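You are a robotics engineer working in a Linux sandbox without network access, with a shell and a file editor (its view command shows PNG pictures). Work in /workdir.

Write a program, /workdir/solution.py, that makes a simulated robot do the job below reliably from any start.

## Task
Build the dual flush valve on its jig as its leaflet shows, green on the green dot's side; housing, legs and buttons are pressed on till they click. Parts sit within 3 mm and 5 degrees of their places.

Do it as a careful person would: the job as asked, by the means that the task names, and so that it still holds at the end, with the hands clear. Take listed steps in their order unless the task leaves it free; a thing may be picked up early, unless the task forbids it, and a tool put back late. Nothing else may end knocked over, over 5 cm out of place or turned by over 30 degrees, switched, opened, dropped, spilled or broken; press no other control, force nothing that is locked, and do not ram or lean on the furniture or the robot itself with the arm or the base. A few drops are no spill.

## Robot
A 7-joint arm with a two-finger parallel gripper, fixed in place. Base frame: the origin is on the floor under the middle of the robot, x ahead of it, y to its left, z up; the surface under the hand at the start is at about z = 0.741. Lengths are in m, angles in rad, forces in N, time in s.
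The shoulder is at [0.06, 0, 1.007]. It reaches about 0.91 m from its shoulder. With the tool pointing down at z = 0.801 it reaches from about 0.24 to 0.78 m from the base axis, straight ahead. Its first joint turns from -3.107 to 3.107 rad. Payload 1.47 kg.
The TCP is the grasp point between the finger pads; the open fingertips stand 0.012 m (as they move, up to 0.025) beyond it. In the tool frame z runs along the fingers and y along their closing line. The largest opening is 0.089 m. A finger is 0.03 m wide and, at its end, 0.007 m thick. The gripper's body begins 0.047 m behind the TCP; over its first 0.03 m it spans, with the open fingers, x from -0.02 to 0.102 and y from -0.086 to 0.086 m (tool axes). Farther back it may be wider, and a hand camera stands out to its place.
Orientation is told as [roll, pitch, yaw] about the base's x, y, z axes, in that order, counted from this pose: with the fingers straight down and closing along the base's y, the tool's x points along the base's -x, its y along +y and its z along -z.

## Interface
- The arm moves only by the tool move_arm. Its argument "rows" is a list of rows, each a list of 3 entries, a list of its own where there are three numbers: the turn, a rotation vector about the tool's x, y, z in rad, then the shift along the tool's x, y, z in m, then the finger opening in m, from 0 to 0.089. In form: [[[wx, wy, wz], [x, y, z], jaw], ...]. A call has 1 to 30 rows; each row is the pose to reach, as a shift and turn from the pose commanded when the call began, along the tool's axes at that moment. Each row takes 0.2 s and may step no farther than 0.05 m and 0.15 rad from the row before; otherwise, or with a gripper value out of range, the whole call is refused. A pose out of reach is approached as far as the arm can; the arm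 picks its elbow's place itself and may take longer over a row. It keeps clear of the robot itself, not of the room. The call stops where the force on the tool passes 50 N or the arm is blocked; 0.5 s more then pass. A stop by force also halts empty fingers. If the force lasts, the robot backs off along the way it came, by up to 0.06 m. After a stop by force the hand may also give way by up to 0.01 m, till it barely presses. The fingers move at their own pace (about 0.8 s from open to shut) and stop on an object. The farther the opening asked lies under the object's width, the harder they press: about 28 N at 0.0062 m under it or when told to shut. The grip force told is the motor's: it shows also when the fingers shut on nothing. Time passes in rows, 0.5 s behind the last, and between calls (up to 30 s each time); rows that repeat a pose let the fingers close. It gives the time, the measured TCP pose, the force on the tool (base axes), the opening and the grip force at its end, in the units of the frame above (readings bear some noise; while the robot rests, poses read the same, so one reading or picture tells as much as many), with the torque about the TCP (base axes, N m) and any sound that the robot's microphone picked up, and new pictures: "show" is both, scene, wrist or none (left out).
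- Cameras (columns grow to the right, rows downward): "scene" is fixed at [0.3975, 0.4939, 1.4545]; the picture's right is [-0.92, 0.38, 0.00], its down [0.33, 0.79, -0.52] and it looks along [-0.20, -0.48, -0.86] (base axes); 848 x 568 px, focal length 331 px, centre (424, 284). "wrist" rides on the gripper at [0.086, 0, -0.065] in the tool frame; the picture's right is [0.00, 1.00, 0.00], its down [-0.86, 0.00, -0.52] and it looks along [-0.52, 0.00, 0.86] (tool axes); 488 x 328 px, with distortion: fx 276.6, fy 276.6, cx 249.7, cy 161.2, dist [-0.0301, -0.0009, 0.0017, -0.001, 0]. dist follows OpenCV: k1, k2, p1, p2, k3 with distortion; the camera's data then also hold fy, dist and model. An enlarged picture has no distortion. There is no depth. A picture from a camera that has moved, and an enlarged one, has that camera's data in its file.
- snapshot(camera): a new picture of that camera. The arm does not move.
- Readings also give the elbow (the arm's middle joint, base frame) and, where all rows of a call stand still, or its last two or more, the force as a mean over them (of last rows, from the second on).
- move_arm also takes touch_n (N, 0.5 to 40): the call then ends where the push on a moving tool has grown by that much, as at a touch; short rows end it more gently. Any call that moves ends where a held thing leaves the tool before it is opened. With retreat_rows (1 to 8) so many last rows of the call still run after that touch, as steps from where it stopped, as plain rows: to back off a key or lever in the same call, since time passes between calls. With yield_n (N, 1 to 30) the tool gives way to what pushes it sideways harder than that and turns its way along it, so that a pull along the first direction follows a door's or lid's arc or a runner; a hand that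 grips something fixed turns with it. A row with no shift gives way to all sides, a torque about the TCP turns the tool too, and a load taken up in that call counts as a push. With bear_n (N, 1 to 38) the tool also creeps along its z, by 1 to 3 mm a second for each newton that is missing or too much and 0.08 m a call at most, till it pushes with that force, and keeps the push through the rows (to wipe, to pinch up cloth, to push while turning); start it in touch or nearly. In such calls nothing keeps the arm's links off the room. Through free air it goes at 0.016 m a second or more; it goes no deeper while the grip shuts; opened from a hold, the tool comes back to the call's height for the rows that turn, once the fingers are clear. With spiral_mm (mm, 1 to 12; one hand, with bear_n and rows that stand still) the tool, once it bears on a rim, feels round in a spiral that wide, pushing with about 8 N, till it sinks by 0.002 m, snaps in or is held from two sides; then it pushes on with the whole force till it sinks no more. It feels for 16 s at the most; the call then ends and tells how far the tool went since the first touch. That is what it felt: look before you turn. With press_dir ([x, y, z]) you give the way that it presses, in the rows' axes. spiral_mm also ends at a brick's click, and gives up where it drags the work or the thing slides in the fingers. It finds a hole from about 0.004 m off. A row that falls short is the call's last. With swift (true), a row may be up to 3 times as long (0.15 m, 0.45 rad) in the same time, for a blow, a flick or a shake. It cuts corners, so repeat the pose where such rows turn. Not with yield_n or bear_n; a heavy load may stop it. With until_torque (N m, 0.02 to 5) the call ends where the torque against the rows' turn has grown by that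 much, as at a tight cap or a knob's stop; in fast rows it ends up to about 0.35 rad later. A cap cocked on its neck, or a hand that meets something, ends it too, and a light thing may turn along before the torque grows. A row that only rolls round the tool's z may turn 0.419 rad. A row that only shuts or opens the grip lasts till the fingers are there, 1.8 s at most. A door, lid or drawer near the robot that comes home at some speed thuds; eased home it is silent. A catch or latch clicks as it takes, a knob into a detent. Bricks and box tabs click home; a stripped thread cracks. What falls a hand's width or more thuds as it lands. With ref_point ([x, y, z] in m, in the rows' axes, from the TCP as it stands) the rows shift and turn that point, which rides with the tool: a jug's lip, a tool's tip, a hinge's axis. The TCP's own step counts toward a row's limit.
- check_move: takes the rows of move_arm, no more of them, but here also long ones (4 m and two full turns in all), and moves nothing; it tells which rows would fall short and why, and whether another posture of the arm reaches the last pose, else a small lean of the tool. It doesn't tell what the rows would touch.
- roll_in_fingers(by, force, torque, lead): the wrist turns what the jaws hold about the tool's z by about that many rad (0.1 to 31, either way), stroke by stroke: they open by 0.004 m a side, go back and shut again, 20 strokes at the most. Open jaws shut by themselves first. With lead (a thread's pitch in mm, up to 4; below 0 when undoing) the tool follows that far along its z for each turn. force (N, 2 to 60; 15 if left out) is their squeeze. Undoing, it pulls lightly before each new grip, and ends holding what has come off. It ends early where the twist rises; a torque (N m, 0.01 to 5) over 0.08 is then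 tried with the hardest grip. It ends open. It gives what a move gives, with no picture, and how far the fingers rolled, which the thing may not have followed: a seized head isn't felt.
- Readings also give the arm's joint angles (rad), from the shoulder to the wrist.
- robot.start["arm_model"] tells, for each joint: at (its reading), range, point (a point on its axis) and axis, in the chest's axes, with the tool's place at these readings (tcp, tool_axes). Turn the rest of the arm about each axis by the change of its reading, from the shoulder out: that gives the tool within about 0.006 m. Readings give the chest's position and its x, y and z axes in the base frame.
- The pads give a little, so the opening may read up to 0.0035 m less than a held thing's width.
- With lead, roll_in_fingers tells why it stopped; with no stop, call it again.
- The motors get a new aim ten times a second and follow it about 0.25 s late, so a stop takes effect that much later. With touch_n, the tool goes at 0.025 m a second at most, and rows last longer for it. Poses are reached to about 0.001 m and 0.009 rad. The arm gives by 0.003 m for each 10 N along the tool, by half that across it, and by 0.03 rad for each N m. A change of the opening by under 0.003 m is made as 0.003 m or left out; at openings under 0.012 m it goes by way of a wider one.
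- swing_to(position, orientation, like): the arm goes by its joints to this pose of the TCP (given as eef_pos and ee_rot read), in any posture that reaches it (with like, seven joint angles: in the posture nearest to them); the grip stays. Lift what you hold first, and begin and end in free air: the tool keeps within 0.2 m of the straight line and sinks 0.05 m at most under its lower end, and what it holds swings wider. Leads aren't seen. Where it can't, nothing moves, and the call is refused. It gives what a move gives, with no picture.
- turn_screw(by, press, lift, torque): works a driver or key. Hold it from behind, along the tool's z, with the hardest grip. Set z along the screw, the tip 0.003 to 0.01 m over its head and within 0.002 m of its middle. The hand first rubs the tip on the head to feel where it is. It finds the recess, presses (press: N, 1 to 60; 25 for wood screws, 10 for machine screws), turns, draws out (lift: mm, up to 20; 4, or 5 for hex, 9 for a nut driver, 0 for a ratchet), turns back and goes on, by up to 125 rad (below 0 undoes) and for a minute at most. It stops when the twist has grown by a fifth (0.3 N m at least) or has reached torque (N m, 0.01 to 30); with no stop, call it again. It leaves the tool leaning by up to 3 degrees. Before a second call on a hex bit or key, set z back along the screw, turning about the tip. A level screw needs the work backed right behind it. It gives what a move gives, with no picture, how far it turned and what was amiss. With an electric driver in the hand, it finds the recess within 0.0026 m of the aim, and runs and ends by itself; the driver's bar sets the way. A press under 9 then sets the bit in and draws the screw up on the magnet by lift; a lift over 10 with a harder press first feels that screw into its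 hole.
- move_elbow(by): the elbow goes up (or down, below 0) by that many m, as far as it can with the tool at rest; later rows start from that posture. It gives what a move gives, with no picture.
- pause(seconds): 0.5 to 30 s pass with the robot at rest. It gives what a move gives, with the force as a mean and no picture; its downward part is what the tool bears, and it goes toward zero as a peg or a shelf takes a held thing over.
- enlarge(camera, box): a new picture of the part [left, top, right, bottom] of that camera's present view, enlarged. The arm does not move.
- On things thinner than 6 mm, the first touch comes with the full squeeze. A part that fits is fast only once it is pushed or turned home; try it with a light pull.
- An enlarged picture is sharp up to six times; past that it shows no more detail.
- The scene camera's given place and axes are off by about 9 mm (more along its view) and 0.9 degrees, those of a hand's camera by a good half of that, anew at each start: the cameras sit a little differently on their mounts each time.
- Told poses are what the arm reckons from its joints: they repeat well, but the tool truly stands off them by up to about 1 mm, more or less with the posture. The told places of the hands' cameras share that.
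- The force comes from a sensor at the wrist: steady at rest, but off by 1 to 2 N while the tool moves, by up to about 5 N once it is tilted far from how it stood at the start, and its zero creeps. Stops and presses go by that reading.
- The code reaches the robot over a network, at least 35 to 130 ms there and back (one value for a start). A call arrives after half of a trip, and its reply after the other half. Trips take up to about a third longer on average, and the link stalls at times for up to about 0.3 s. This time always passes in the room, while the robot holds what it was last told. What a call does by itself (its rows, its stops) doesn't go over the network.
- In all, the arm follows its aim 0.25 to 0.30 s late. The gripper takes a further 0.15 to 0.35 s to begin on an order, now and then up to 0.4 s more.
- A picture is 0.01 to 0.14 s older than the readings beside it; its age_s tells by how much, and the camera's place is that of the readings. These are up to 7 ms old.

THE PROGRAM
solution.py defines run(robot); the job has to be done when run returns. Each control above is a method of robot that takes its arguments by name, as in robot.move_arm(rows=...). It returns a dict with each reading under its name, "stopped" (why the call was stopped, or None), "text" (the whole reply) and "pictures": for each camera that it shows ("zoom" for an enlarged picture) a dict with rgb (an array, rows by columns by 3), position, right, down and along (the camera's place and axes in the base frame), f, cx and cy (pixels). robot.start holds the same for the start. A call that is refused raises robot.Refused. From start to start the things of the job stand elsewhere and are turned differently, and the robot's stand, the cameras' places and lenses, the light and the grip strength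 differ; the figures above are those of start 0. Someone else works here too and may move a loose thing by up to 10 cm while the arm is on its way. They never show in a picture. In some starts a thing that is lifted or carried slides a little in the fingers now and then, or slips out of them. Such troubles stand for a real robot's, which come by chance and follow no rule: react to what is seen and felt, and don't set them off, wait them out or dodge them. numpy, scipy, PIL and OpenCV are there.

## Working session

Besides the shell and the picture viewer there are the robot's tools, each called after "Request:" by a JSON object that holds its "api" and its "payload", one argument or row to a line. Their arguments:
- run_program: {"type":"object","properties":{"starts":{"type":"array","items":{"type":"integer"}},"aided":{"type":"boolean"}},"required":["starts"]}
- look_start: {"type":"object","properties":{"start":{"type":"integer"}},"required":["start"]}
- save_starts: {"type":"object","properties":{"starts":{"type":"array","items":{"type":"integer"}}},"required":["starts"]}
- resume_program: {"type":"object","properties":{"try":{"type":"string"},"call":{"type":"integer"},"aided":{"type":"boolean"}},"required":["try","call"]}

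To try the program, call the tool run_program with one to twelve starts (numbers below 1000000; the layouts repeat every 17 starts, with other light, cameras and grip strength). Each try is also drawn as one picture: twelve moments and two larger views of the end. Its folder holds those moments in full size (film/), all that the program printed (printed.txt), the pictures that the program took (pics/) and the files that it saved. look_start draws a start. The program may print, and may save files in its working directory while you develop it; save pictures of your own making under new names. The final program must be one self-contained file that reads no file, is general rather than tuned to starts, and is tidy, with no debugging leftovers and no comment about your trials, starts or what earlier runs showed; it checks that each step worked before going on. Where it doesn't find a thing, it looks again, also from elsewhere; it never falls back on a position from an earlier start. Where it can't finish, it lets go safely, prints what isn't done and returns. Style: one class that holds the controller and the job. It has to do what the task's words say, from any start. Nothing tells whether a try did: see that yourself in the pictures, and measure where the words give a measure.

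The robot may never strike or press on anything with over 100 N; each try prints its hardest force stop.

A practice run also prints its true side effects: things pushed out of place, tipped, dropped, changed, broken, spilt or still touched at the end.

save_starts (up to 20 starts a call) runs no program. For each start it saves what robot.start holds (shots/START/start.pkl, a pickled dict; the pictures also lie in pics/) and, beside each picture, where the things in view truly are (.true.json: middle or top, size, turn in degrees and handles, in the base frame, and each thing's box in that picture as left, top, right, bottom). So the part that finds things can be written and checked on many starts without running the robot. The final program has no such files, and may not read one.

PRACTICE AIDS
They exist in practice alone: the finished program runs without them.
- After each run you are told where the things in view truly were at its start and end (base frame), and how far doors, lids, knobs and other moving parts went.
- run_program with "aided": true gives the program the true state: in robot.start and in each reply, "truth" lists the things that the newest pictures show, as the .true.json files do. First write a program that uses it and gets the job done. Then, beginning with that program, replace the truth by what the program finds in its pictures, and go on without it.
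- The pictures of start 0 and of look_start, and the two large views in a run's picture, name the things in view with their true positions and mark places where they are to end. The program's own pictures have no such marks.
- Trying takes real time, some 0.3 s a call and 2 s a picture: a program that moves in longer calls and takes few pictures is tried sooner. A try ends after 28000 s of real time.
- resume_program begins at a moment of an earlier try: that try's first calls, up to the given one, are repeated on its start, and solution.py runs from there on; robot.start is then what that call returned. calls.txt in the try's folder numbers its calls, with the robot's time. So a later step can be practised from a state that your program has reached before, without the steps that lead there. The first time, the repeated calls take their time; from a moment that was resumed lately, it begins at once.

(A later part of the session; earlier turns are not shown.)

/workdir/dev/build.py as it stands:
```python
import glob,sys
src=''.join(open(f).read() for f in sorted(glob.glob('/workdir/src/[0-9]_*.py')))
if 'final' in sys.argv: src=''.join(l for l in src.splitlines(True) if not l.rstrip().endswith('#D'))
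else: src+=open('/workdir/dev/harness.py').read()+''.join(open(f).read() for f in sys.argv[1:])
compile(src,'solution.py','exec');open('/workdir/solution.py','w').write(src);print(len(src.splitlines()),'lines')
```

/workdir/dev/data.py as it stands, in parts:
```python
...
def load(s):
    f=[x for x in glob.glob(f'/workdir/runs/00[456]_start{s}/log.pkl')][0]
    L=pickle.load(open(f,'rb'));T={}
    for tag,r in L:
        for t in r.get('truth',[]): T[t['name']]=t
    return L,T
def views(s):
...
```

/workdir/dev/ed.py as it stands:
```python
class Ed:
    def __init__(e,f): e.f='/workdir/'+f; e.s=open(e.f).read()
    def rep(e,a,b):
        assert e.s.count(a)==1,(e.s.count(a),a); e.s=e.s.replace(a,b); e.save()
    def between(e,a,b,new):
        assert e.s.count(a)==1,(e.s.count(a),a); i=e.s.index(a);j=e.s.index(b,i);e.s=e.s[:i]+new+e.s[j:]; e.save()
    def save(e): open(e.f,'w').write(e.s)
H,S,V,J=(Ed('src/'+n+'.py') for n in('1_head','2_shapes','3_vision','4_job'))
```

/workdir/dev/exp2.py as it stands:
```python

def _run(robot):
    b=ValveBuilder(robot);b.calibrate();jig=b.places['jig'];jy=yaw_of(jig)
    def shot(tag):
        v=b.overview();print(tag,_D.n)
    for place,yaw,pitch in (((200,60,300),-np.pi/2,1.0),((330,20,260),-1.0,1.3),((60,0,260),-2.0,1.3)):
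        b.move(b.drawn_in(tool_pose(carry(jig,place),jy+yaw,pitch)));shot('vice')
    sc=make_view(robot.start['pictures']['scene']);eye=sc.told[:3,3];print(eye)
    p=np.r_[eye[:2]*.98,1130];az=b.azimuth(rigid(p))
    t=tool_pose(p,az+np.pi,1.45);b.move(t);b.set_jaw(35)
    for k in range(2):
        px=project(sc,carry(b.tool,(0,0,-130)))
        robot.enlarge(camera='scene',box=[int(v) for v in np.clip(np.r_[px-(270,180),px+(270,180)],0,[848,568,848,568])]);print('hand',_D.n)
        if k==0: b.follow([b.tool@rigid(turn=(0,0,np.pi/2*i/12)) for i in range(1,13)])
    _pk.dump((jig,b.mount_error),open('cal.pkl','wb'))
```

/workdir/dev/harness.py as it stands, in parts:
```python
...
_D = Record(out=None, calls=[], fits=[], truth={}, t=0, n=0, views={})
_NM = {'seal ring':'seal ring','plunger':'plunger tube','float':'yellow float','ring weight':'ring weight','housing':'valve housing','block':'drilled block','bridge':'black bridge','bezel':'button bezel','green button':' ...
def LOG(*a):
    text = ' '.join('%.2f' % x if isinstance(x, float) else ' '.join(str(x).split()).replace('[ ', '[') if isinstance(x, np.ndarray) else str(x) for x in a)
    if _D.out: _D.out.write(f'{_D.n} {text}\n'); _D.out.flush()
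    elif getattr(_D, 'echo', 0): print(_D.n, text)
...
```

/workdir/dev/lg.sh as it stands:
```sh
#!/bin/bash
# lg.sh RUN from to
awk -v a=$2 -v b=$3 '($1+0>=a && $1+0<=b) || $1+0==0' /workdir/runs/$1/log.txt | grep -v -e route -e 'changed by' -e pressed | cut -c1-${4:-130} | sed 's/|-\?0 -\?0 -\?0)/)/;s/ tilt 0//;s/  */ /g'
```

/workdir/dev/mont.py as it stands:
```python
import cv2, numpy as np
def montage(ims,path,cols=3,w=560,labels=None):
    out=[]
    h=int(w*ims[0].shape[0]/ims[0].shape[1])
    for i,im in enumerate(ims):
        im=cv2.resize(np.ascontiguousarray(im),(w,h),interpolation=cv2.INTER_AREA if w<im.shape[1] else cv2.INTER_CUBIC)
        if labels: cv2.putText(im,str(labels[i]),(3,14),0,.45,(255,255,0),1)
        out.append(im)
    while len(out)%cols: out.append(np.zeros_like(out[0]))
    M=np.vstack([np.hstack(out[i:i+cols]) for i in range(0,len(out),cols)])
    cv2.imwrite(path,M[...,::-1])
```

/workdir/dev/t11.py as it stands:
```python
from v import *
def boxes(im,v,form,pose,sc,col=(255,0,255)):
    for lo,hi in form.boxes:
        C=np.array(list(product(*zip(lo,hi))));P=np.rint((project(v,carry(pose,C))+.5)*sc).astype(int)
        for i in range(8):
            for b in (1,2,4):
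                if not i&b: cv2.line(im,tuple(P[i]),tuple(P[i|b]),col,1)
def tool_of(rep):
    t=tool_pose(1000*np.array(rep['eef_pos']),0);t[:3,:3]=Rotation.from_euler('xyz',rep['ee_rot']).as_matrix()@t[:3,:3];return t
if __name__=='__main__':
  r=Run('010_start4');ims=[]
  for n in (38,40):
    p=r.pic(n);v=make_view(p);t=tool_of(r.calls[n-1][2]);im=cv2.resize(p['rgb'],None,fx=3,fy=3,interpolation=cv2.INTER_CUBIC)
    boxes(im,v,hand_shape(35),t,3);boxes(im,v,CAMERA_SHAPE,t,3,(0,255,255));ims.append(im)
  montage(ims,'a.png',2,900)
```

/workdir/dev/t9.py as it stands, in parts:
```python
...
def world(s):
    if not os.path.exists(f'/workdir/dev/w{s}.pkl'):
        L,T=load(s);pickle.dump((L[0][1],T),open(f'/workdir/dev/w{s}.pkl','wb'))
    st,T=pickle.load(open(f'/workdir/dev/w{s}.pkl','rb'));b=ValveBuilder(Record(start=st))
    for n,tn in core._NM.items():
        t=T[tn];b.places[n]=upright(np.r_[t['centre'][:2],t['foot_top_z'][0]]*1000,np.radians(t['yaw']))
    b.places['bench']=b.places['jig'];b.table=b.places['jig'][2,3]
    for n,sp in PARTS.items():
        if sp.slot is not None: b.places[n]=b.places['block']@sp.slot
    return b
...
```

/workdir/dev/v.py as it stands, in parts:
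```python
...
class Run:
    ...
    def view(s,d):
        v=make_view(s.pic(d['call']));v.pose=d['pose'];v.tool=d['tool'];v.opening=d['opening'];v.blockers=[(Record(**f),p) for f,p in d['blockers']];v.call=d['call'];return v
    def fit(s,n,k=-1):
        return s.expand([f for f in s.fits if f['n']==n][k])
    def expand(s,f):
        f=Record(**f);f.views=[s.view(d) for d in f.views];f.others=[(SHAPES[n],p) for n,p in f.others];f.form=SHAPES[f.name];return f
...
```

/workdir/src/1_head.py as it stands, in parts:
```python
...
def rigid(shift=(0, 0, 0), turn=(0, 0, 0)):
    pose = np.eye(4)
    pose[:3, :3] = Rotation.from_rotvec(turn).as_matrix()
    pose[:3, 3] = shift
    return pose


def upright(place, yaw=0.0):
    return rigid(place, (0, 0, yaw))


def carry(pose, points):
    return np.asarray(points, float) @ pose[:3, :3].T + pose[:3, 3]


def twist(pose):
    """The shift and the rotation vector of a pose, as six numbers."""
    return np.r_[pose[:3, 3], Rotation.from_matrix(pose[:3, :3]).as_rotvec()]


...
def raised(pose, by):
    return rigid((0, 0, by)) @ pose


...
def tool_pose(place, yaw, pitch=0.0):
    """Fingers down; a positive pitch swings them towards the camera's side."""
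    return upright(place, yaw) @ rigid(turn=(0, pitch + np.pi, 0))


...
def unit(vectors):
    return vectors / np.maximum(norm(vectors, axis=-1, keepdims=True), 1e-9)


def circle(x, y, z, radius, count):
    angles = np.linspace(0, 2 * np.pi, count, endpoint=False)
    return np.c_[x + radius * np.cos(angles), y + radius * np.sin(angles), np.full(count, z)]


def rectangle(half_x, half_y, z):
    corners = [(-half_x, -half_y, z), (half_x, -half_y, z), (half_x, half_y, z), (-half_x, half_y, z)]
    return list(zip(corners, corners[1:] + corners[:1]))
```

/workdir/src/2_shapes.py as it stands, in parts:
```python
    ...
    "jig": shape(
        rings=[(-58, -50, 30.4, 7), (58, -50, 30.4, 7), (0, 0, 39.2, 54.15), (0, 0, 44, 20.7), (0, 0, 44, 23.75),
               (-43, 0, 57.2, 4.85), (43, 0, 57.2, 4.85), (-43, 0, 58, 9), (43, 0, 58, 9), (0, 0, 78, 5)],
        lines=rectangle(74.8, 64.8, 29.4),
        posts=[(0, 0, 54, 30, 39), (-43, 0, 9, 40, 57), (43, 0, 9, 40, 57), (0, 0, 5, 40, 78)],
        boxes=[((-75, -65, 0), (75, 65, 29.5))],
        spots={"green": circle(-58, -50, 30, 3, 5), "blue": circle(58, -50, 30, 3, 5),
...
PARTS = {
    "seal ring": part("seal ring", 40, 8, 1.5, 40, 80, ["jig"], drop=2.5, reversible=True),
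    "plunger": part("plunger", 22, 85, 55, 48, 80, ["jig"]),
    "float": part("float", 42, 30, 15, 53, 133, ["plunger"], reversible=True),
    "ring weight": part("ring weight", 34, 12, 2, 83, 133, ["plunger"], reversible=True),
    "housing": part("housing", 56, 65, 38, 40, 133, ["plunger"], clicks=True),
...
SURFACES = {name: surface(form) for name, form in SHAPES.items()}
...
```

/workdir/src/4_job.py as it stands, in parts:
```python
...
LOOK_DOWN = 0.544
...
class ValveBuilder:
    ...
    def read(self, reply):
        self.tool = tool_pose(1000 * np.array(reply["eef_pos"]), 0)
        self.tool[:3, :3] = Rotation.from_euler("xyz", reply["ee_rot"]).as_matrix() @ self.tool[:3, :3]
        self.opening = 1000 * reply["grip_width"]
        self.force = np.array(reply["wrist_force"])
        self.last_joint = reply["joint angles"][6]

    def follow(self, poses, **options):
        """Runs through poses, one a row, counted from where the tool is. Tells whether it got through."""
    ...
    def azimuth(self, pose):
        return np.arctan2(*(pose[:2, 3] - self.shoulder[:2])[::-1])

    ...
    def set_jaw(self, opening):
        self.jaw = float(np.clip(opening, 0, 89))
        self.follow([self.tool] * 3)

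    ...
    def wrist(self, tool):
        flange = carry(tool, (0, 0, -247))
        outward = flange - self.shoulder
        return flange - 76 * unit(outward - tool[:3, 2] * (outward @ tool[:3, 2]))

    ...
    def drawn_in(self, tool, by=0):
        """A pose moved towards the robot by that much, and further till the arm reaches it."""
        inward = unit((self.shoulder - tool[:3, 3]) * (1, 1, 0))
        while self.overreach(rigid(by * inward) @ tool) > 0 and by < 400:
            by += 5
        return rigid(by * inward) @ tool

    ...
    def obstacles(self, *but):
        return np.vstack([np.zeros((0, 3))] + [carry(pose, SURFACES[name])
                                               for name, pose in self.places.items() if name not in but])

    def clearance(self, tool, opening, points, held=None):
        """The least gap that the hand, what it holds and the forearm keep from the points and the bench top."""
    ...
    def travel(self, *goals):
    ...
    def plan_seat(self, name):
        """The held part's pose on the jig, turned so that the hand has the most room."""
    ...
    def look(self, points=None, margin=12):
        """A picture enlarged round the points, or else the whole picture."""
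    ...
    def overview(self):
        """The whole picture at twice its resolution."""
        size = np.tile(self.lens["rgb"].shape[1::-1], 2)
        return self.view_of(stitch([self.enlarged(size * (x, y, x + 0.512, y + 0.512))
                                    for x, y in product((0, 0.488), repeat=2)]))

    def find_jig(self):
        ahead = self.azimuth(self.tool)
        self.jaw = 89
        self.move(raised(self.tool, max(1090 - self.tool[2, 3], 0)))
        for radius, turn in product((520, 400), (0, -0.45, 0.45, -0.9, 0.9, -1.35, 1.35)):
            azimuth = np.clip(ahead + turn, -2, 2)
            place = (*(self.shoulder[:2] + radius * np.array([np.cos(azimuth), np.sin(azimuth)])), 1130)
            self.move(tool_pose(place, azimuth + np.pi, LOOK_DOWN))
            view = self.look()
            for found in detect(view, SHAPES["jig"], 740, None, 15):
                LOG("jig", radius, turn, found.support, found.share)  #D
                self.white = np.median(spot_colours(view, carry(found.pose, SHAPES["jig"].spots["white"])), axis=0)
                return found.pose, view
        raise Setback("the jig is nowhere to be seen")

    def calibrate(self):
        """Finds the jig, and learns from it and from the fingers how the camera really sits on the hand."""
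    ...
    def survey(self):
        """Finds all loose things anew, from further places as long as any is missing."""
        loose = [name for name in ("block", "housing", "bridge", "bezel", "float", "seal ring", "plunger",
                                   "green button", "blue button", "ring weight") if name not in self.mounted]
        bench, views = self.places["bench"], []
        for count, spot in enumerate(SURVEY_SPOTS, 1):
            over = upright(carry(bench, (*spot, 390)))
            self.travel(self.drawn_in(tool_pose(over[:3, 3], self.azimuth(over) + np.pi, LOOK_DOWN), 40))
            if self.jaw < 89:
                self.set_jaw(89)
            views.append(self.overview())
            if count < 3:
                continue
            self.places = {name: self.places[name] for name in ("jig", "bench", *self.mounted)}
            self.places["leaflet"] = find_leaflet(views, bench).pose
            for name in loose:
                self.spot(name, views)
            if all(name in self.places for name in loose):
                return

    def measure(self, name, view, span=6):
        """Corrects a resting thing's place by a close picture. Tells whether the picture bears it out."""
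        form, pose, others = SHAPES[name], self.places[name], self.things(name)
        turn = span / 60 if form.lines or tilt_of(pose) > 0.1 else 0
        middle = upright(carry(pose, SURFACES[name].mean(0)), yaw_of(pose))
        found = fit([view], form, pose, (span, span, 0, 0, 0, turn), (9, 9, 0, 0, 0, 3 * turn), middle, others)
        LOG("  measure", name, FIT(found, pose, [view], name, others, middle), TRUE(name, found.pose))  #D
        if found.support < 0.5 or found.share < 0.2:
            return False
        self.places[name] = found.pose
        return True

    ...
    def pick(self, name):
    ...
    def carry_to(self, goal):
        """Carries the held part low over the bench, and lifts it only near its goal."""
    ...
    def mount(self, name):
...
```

```bash
cd /workdir/dev; cat > sm.py <<'E'
# compact summary of anything unusual in runs
import sys,glob,re,os
for d in sorted(sum((glob.glob(f'/workdir/runs/{a}*') for a in sys.argv[1:]),[])):
    out=[];cur='';low=0;pf=None
    def add(n,t): out.append(f'{n}:{t}')
    for l in open(d+'/log.txt').read().splitlines():
        w=l.split()
        if not w: continue
        if not w[0].isdigit():
            if 'Error' in l: out.append(l[:120])
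            continue
        n=w[0];t=' '.join(w[1:])
        if w[1]=='==' or w[1]=='END':
            if low>1: add(n,f'{cur} {low} hops')
            low=0
            if w[1]=='==': cur=' '.join(w[2:-1])
            else: add(n,t)
        elif w[1]=='lowered': low+=1
        elif w[1]=='pressed': pf=re.findall(r'\[([^\]]*)\]',t)[1].split()
        elif w[1] in('SETBACK','UNVERIFIED','STOP','NOTE') and 'changed by' not in t and 'left the tool' not in t: add(n,t.replace('SETBACK the','!')[:80]+(' '+cur)*(w[1]!='SETBACK'))
        elif w[1]=='SOUND' and w[3] not in('None','snap'): add(n,' '.join(w[3:]))
        elif w[1] in('measure','in'):
            s=float(re.search(r' s(\d\.\d+)',t)[1]);D=[float(x) for x in re.search(r'd\(([^)]*)\)',t)[1].replace('|',' ').split()];T=re.search(r'T\((\S+) (\S+) (\S+)',t)
            if s<.6 or w[1]=='in' and (abs(D[2])>1.2 or abs(D[4])>25) or T and max(abs(float(x)) for x in T.groups())>2.2: add(n,(t+' '+cur*(w[1]=='in')).replace('measure','m').replace(' tilt 0',''))
        elif w[1]=='route' and float(w[5])<-.1: add(n,t)
    print(os.path.basename(d),' | '.join(out));
E
python3 sm.py 012; python3 ev.py 012; grep -A45 '== green button' ../runs/012_start16/log.txt | cut -c1-120 | head -32
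```

```text
012_start0 105:in hand s0.86 v0.83 d(-0.55 -0.03 1.56|3 -5 0) 0.82 0.86 T(-0.1 -0.4 1.1) housing | 106:m plunger s0.00 v0.00 d(-0.00 -0.00 0.00|-0 -0 0) T(-0.1 -0.9 -0.4)  | 152:first leg 2 hops | 188:m first leg s0.00 v0.00 d(0.00 0.00 -0.00|0 -0 -0) T(0.8 -0.6 -1.0)  | 188:m second leg s0.00 v0.00 d(0.00 0.00 0.00|-0 -0 -0) T(-0.2 0.6 -0.8)  | 282:thud | 282:! blue button slipped out of the fingers | 282:END real 754 cpu 56
012_start12 100:in hand s0.86 v0.93 d(-0.27 0.14 1.25|1 1 0) 0.86 0.88 T(-0.2 -0.3 0.4) housing | 101:m plunger s0.00 v0.00 d(-0.00 0.00 -0.00|0 -0 -0) T(-0.5 -0.6 -0.4)  | 145:first leg 2 hops | 173:second leg 2 hops | 183:m first leg s0.00 v0.00 d(-0.00 0.00 -0.00|0 0 0) T(-0.4 0.1 -1.0)  | 183:m second leg s0.00 v0.00 d(-0.00 -0.00 0.00|-0 0 0) T(-0.4 -0.2 -0.9)  | 244:m green button s0.77 v0.89 d(-2.54 0.01 0.00|0 0 -0) T(0.9 3.6 -0.9)  | 250:in hand s0.82 v0.89 d(-0.03 -0.09 0.06|0 -7 -0) 0.82 0.84 T(3.1 -3.7 -0.6) green button | 255:in hand s0.82 v0.89 d(-0.03 -0.02 -0.42|-0 0 0) 0.82 0.83 T(2.9 -2.6 -1.2 tilt 1) green button | 260:in hand s0.82 v0.89 d(-0.02 0.01 0.18|-0 0 0) 0.82 0.83 T(3.6 -3.4 -1.0 tilt 1) green button | 266:in hand s0.82 v0.89 d(-0.02 0.08 -0.20|0 -0 0) 0.82 0.83 T(3.6 -3.0 -1.3) green button | 270:in hand s0.80 v0.89 d(-0.02 0.17 0.13|-0 -2 -0) 0.80 0.83 T(3.5 -3.2 -1.1) green button | 275:in hand s0.81 v0.89 d(-0.02 0.07 -0.25|0 2 -0) 0.81 0.83 T(3.6 -3.1 -1.4 tilt 1) green button | 279:in hand s0.82 v0.89 d(-0.02 -0.03 0.27|-0 -0 -0) 0.82 0.84 T(3.4 -3.0 -1.4 tilt 1) green button | 285:in hand s0.81 v0.89 d(-0.02 -0.12 -0.02|0 8 -0) 0.81 0.82 T(3.1 -3.2 -0.7 tilt 1) green button | 290:in hand s0.81 v0.89 d(-0.02 0.07 -0.05|-0 -1 0) 0.81 0.83 T(2.8 -2.6 -1.3) green button | 295:in hand s0.81 v0.89 d(-0.01 0.10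 0.34|0 -4 -0) 0.81 0.82 T(3.4 -3.3 -0.8) green button | 299:in hand s0.82 v0.89 d(-0.02 -0.02 -0.05|0 2 -0) 0.82 0.84 T(3.4 -3.5 -0.7 tilt 1) green button | 324:green button 13 hops | 353:END real 938 cpu 55
012_start13 55:in hand s0.58 v0.85 d(-0.13 0.02 -0.42|3 -0 -0) 0.58 0.60 T(-1.5 0.3 -0.4) plunger | 104:m plunger s0.92 v0.14 d(-1.49 -0.01 -0.00|-0 0 0) T(-2.6 0.3 -0.2)  | 155:m second leg s0.56 v0.72 d(0.32 -0.07 0.00|0 -0 0) T(-1.7 1.0 0.3 tilt 1)  | 186:m first leg s0.00 v0.00 d(0.00 0.00 0.00|-0 0 0) T(-1.0 -0.2 0.3)  | 186:m second leg s0.00 v0.00 d(-0.00 0.00 0.00|0 0 0) T(-1.8 0.7 0.2)  | 276:thud | 276:! blue button slipped out of the fingers | 276:END real 732 cpu 44
012_start16 107:m plunger s0.00 v0.00 d(-0.00 -0.00 0.00|-0 0 -0) T(0.4 -0.6 0.3)  | 133:in hand s0.89 v0.76 d(-0.75 -0.73 1.36|1 9 0) 0.79 0.89 T(-0.3 -0.0 1.1 tilt 1) first leg | 184:m second leg s0.00 v0.00 d(-0.00 0.00 -0.00|-0 0 -0) T(0.3 -0.1 -0.2)  | 298:END real 769 cpu 55
012_start4 44:! seal ring slipped out of the fingers | 58:m plunger s0.51 v1.00 d(-2.60 0.46 -0.00|-0 0 -0) T(-2.1 0.7 7.7)  | 68:m plunger s0.65 v0.84 d(0.50 0.01 -0.00|-0 0 -0) T(-1.7 0.3 7.7)  | 75:m float s0.39 v0.67 d(1.29 0.70 -0.00|0 0 0) T(1.9 -1.8 8.2)  | 75:UNVERIFIED float | 86:m plunger s0.39 v0.34 d(-0.41 -0.21 0.00|-0 -0 -0) T(-1.2 1.5 7.7)  | 92:m ring weight s0.49 v0.67 d(3.68 -0.45 -0.00|-0 0 -0) T(2.9 -4.2 8.2)  | 92:UNVERIFIED ring weight | 103:m plunger s0.71 v0.33 d(-1.32 -0.25 0.00|-0 0 -0) T(-1.9 2.1 7.7)  | 126:housing 2 hops | 180:m bridge s0.22 v1.00 d(0.32 2.82 0.00|-0 -0 6) T(-65.7 24.5 0.2)  | 180:! bridge is no longer where it was | 207:m second leg s0.00 v0.00 d(-0.00 0.00 0.00|-0 -0 0) T(-0.2 -0.2 0.2)  | 256:! bezel slipped out of the fingers | KeyError: 'bezel' | 265:END real 664 cpu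 79
012_start9 65:m float s0.19 v1.00 d(-0.77 -0.76 -0.00|-0 -0 0) T(76.7 57.7 -0.7)  | 65:! float is no longer where it was | 126:! housing slipped out of the fingers | 183:m second leg s0.00 v0.00 d(-0.00 0.00 -0.00|0 0 -0) T(-0.7 0.2 -0.6)  | 204:m green rod s0.33 v0.42 d(0.48 0.62 -0.00|0 0 0) T(5.8 -2.8 63.8 tilt 6)  | 204:UNVERIFIED green rod | 221:m blue rod s0.22 v0.43 d(-1.61 0.24 -0.00|0 0 0) T(-3.4 1.0 20.9 tilt 2)  | 221:UNVERIFIED blue rod | 272:! green button did not click | 292:! green button did not click | 310:! green button did not click | 329:! green button did not click | 364:! blue button did not click | 383:! blue button did not click | 402:! blue button did not click | 421:! blue button did not click | 421:END real 1675 cpu 62
012_start0 blue button OUT@282 +10.5s row ['15']/22 moved [ 0. 0. 104.] thud
012_start12 
012_start13 green button slide@250 +12.0s [-0.8 2.3 -0.5] tilt 0; blue button OUT@276 +4.4s row ['10']/22 moved [ -0. -0. 125.] thud
012_start16 
012_start4 seal ring OUT@44 +3.8s row ['8']/20 moved [78. 8. 41.] None; bezel OUT@256 +3.3s row ['8']/22 moved [ 3. 5. 25.] None
012_start9 housing OUT@126 +5.5s row ['17']/22 moved [185. -26. 143.] None
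240 == green button 0
240   grip plan [0.13 0. -1.44 29.74 0. 14. 0. 0. 0. ]
240    route 20 0 0 0.25 [10, 19]
243   measure green button s0.91 v1.00 d(-0.67 -0.12 0.00|-0 0 -0) T(-0.1 -0.0 -0.2 tilt 0)
245   gripped 26.40 27.80 [0.2 0.2 0.5] [-0.13 0.32 -0.42]
246   measure green button s0.87 v0.86 d(0.46 -0.16 0.00|0 -0 -0) T(-0.2 0.4 -0.2 tilt 0)
247   seat plan [-0.93 0. 11.77]
247    route 0 0 0 0.35 [8, 24]
247    route 0 0 0 0.67 [24, 30]
251   in hand s0.91 v0.88 d(-0.02 0.44 0.01|-0 -7 0) 0.91 0.91 T(0.3 -0.4 -0.1 tilt 0)
252   measure bezel s0.92 v0.38 d(0.05 -0.01 -0.00|-0 -0 -4) T(0.3 -1.1 0.3 tilt 0)
255     STOP stopped in row 12: the force on the tool changed by as much as was asked; the commanded pose now lies on th
255   lowered (0, 0) [0.22 -0.2 1. ] [0.12 0.86 1.31] T(0.4 -0.6 -1.2 tilt 0)
261   pressed [-0.53 0.22 1.31] [0.28 0.02 3.4 ] [-0.09 -0.32]
262   pressed [-0.27 0.71 1.11] [-0.06 -0.21 7.1 ] [0.32 -0.29]
263   pressed [-0.52 1.4 0.91] [0.1 -0.49 12.3 ] [0.14 -0.57]
264   pressed [-0.23 1.32 0.81] [0.17 -0.41 15.5 ] [0.29 -0.96]
265   pressed [-0.59 1.1 0.71] [0.52 -0.32 20.8 ] [0.15 -0.91]
266   pressed [-0.18 1.31 0.61] [0.16 -0.27 24.2 ] [0.39 -0.78]
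267   pressed [-0.83 1.96 0.31] [0.13 0.29 27. ] [0.13 -0.88]
268     SOUND heard snap
268   pressed [-0.37 1.47 -0.38] [0.01 0. 31. ] [0.45 -1.13]
270   measure green button s0.91 v0.47 d(0.32 -0.10 0.00|-0 -0 -0) T(0.3 -1.1 -0.2 tilt 0)
270 == blue button 0
270   grip plan [0.31 0. 1.56 50. 0. 14. 0. 0. 0. ]
270    route 20 0 0 0.25 [15, 17]
272   measure blue button s0.90 v1.00 d(-0.49 -0.17 0.00|-0 -0 0) T(0.3 -0.6 -0.2 tilt 0)
274   gripped 19.60 27.80 [0.1 -0.1 0.5] [0.12 0.47 0.32]
275   measure blue button s0.91 v0.87 d(0.33 0.04 0.00|-0 -0 -0) T(1.0 -0.4 -0.2 tilt 0)
276   seat plan [-0.85 3.14 10.73]
276    route 0 0 0 1.47 [8, 25]
276    route 0 0 0 0.25 [25, 21]
```

```bash
cd /workdir/dev; ./lg.sh 012_start12 238 253; ./lg.sh 012_start12 126 136;./lg.sh 012_start12 154 163; ./lg.sh 012_start0 130 142; python3 v.py 012_start12 w480 c3 241 244 raw 244
```

```text
238 measure bezel s0.82 v0.87 d(-0.98 0.68 0.00|0 0 -2) T(-0.7 0.1 -0.4)
238 == green button 0
238 grip plan [16.12 -0.56 -2.31 13.38 0. 14. 17.05 0. 0.56]
241 measure green button s0.83 v1.00 d(0.10 1.19 0.00) T(0.2 1.1 -0.9)
243 gripped 26.90 28.10 [-0.5 -0.3 0.2] [-0.12 -0.25 -0.22]
244 measure green button s0.77 v0.89 d(-2.54 0.01 0.00) T(0.9 3.6 -0.9)
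245 seat plan [-0.66 0. 10.71]
250 in hand s0.82 v0.89 d(-0.03 -0.09 0.06|0 -7 -0) 0.82 0.84 T(3.1 -3.7 -0.6)
253 lowered (0, 0) [0.06 -0.22 0.6 ] [0.32 0.64 10.03] T(2.7 -4.0 -11.0 tilt 1)
126 in hand s0.74 v0.86 d(-0.06 0.06 -0.21|-4 8 -0) 0.74 0.76 T(1.3 -1.2 -1.5)
127 measure jig s0.83 v0.60 d(0.51 0.17 -0.00|0 0 -1) T(-0.1 -0.3 -0.9)
131 lowered (0, 0) [-0.11 -0.49 -0.2 ] [0.01 0.54 12.26] T(0.4 -1.0 -13.0 tilt 1)
133 in hand s0.77 v0.86 d(-0.04 0.17 -0.14|-2 1 -0) 0.77 0.78 T(1.1 -0.6 -1.2 tilt 1)
135 lowered (0, 0) [0.61 -0.4 0.7 ] [0.18 0.01 0.91] T(0.4 -1.0 -2.0 tilt 1)
154 in hand s0.76 v0.86 d(-0.01 -0.07 0.37|2 4 -0) 0.76 0.76 T(-1.3 -0.3 -0.7)
155 measure jig s0.87 v0.59 d(-0.26 -0.13 -0.00) T(-0.4 -0.2 -0.9)
157 lowered (0, 0) [-0.18 -0.55 -0.4 ] [-0.62 0.89 13.22] T(-0.9 -1.2 -13.9)
159 in hand s0.78 v0.86 d(-0.02 -0.17 0.13|1 1 -0) 0.78 0.78 T(-1.1 0.4 -0.5)
162 lowered (0, 0) [-0.31 -0.4 0.8 ] [-0.01 0.09 1.54] T(-0.9 -0.2 -1.9)
131 in hand s0.76 v0.73 d(-0.04 0.40 0.04|1 6 -0) 0.76 0.77 T(0.7 -0.6 -0.7)
132 measure jig s0.82 v0.59 d(0.46 -0.10 0.00) T(0.1 -0.8 -0.9)
134 lowered (0, 0) [0.08 0.07 0.3 ] [-0.28 0.85 12.73] T(0.6 -1.5 -13.0 tilt 1)
136 in hand s0.77 v0.74 d(-0.02 -0.34 -0.10|0 -1 0) 0.77 0.78 T(0.8 -1.4 -0.4 tilt 1)
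138 lowered (0, 0) [0.01 0.14 1.3 ] [0.05 -0.47 1.53] T(0.6 -1.5 -2.0 tilt 1)
```

View /workdir/dev/a.png

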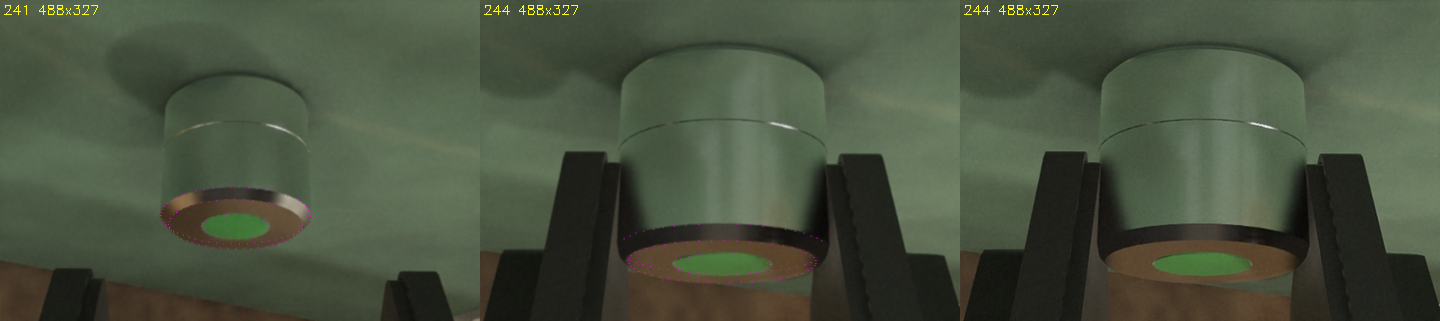

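```bash
cd /workdir/dev; cat > t17.py <<'E'
from v import *
import core,re,os,collections
res=collections.defaultdict(list)
for d in sorted(glob.glob('/workdir/runs/01[12]_*')):
    run=os.path.basename(d);r=Run(run);L=open(d+'/log.txt').read().splitlines()
    grips=[int(l.split()[0])+1 for l in L if ' gripped ' in l];dz=[];touch=[];low=None
    for l in L:
        if ' lowered ' in l: low=float(re.findall(r'\[([^\]]*)\]',l)[1].split()[2])
        if ' pressed ' in l and low is not None:
            a=re.findall(r'\[([^\]]*)\]',l);f=float(a[1].split()[2])
            if f>1.5: touch.append(float(a[0].split()[2])+.04*f-low);low=None
    for f in r.fits:
        if f['n'] in grips:
            f=r.expand(f);v=f.views[0]
            a=fit([v],f.form,f.pose,np.zeros(6),(9,9,0,0,0,.1*bool(f.form.lines)),others=f.others)
            b=fit([v],f.form,f.pose,np.zeros(6),(9,9,9,0,0,.1*bool(f.form.lines)),others=f.others)
            dz.append((f.name,b.pose[2,3]-a.pose[2,3]));tz=a.pose[2,3]
    m=np.median([x for _,x in dz])
    for n,x in dz: res[n].append(x-m)
    T=re.search(r'T\(\S+ \S+ (\S+)',[l for l in L if 'mount' in l][0])[1]
    print(run,'T',T,'size cue %.2f'%m,'touch',np.array(touch))
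for n in res: print(n,'%.2f +- %.2f'%(np.mean(res[n]),np.std(res[n])))
E
python3 t17.py
```

```text
011_start1 T -0.6 size cue 0.73 touch [0.04 0.24 0.25]
011_start2 T -0.3 size cue 0.49 touch [1.36]
011_start3 T -0.3 size cue 0.61 touch []
011_start5 T -0.9 size cue 0.41 touch [0.86 0.56 1.21]
011_start6 T 0.3 size cue 0.08 touch [ 0.75  0.29 -0.16]
011_start8 T 0.1 size cue 0.09 touch [ 0.36 -0.   -2.03]
012_start0 T -0.9 size cue 0.72 touch [-0.72  0.64  0.68  0.56]
012_start12 T -0.9 size cue 0.70 touch [-0.32  1.17  0.31  0.36  0.84]
012_start13 T 0.3 size cue 0.11 touch [0.17 0.08 1.2  0.4 ]
012_start16 T -0.2 size cue 0.46 touch [-0.83 -1.36 -0.04  0.14  0.28]
012_start4 T 0.2 size cue -0.18 touch [-0.24 -0.44  0.18]
012_start9 T -0.7 size cue 0.39 touch [0.47 0.83 1.02 0.18]
seal ring -1.87 +- 0.36
plunger 0.27 +- 0.22
float 0.26 +- 0.22
ring weight -0.03 +- 0.15
housing 0.52 +- 0.20
first leg 0.04 +- 0.34
second leg -0.14 +- 0.15
bridge 0.01 +- 0.17
green rod -3.42 +- 0.68
blue rod -2.18 +- 2.89
bezel -0.52 +- 0.16
green button 0.42 +- 0.19
blue button 0.29 +- 0.25
```

```bash
cd /workdir/dev; python3 - <<'E'
from ed import *
S.between('        rings=[(-58, -50, 30.4, 7)','        posts=[(0, 0, 54, 30, 39)','''        rings=[(-58, -50, 30, 7), (58, -50, 30, 7), (0, 0, 38.8, 54.15), (0, 0, 43.6, 20.7), (0, 0, 43.6, 23.75),
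               (-43, 0, 56.8, 4.85), (43, 0, 56.8, 4.85), (-43, 0, 57.6, 9), (43, 0, 57.6, 9), (0, 0, 77.6, 5)],
        lines=rectangle(74.8, 64.8, 29),
''')
S.rep("posts=[(0, 0, 54, 30, 39), (-43, 0, 9, 40, 57), (43, 0, 9, 40, 57), (0, 0, 5, 40, 78)]","posts=[(0, 0, 54, 30, 38.8), (-43, 0, 9, 40, 56.8), (43, 0, 9, 40, 56.8), (0, 0, 5, 40, 77.6)]")
S.rep("(75, 65, 29.5)","(75, 65, 29.2)")
J.rep('''        found = fit([view], form, pose, (span, span, 0, 0, 0, turn), (9, 9, 0, 0, 0, 3 * turn), middle, others)
''','''        low_view = view.pose[2, 2] > -0.75
        found = fit([view], form, pose, (span, span, 0, 0, 0, turn), (9, 9, 0.4 * low_view, 0, 0, 3 * turn), middle, others)
''')
from v import *
r=Run('012_start9')
for n in range(127,len(r.calls)):
    ts=[t for t in r.calls[n][2].get('truth',[]) if t['name']=='valve housing']
    if ts: print(n,r.calls[n][0],ts[0]);break
E
```

```text
127 move_arm {'name': 'valve housing', 'centre': [0.129, 0.597, 0.778], 'size': [0.055, 0.055, 0.065], 'yaw': 136.0, 'tilt': 90, 'foot_top_z': [0.741, 0.815]}
```

```bash
cd /workdir/dev; python3 - <<'E'
from ed import *
J.rep('''    def find_jig(self):
''','''    def hover(self, place, height):
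        """Brings the camera over a place, looking straight down between the open fingers."""
        over = upright((*place[:2], self.table + height))
        tool = tool_pose((0, 0, 0), self.azimuth(over) + np.pi, LOOK_DOWN)
        tool = self.drawn_in(rigid(over[:3, 3] - (tool @ self.camera)[:3, 3]) @ tool)
        points, self.jaw = self.obstacles(), 89
        while self.clearance(tool, 89, points) < 25:
            tool = self.drawn_in(raised(tool, 20))
        while norm((self.wrist(tool) - self.shoulder)[:2]) < 160:
            tool = rigid(10 * unit((over[:3, 3] - self.shoulder) * (1, 1, 0))) @ tool
        self.travel(tool)

    def find_jig(self):
''')
J.between("            over = upright(carry(bench, (*spot, 390)))","            views.append(self.overview())","            self.hover(carry(bench, (*spot, 0)), 490)\n")
import pickle
S0={s:pickle.load(open(f'w{s}.pkl','rb'))[0]['eef_pos'] for s in range(17)}
open('exp3.py','w').write('''
_S0=%r
def _run(robot):
    s=min(_S0,key=lambda k:norm(np.subtract(_S0[k],robot.start['eef_pos'])));rng=np.random.default_rng(s)
    keep,tilted={1:(0,0),2:(0,1),3:(0,1),5:(5,0),7:(7,0),8:(8,0),10:(0,0),11:(0,1)}[s]
    b=ValveBuilder(robot);b.calibrate();b.survey();drops=[]
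    def vd(v): return dict(call=v.call,pose=v.pose,tool=v.tool,opening=v.opening)
    for i,name in enumerate(PARTS):
        spec=PARTS[name]
        try:
            if i<keep:
                b.mount(name)
                if name not in b.fallen: continue
                keep=0
            else:
                LOG('==',name,0);b.tried_grips=[]
                try:
                    b.pick(name);seat=b.plan_seat(name);goal=raised(b.places['jig']@seat@inv(b.held.pose),spec.stroke+30)
                    if tilted:
                        at=b.tool[:3,3]*(1,1,0)+(0,0,b.table+170+spec.hold);y=b.azimuth(b.tool)+rng.choice([-1.57,1.57])+rng.uniform(-.5,.5)
                        b.travel(b.drawn_in(tool_pose(at,y,.75)@rigid(turn=(rng.uniform(-.4,.4),0,0))));b.held=None;b.set_jaw(spec.width+8);b.lost_at=b.tool[:3,3]
                    else:
                        F=b.follow;P=[]
                        b.follow=lambda poses:P.extend(poses) or False
                        try: b.carry_to(goal)
                        except Setback: pass
                        del b.follow
                        k=int(rng.integers(max(len(P)-12,2),len(P)));o=b.tool
                        if k>20: b.follow(P[:k-15]);o=P[k-16];P=P[k-15:];k=15
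                        st=[twist(inv(o)@p) for p in P[:k+3]]
                        b.held=None;b.read(robot.move_arm(rows=[[x[3:].tolist(),(x[:3]/1e3).tolist(),(b.jaw if j<k-2 else spec.width+6)/1e3] for j,x in enumerate(st)]))
                        b.set_jaw(spec.width+6);b.lost_at=b.tool[:3,3]
                except Setback as e:
                    LOG('SETBACK',e)
                    if b.held: b.held=None;b.set_jaw(89);b.lost_at=b.tool[:3,3]
                    elif name not in b.fallen: continue
            fr=upright(b.lost_at,b.azimuth(rigid(b.lost_at)));V=[];T=[]
            for y in (-80,80):
                b.hover(carry(fr,(-50,y,0)),400);V.append(vd(b.overview()))
                for c in _D.calls[-5:]: T+=[t for t in c[2].get('truth',[]) if t['name']==_NM[name]]
            T=[t for t in T if not any(norm(carry(p,(0,0,60))-np.array(t['centre'])*1e3)<4 for n,p in b.places.items() if 'leg' in n and 'leg' in name)]
            Z=[]
            if T:
                c=np.array(T[-1]['centre'])*1e3;fr=upright(c,b.azimuth(rigid(c)))
                if c[2]>b.table-10:
                    for xy in ((-65,112),(130,0),(-65,-112)):
                        b.hover(carry(fr,(*xy,0)),330);r=norm(SURFACES[name]-(0,0,spec.top/2),axis=1).max()
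                        Z.append(vd(b.look(circle(*c,r,12),8)))
                LOG('NOTE',name,'from',carry(inv(b.places['jig']),b.lost_at).round(),'to',carry(inv(b.places['jig']),c).round(),T[-1]['tilt'])
            else: LOG('NOTE',name,'unseen')
            drops.append(dict(name=name,over=V,zoom=Z,truth=T[-1] if T else None,lost=b.lost_at,places=dict(b.places),white=b.white,table=b.table,mounted=list(b.mounted)))
            _pk.dump(drops,open('drops.pkl','wb'))
        except Setback as e: LOG('SETBACK',e)
''' % S0)
E
python3 build.py exp3.py
```

```text
1262 lines
```

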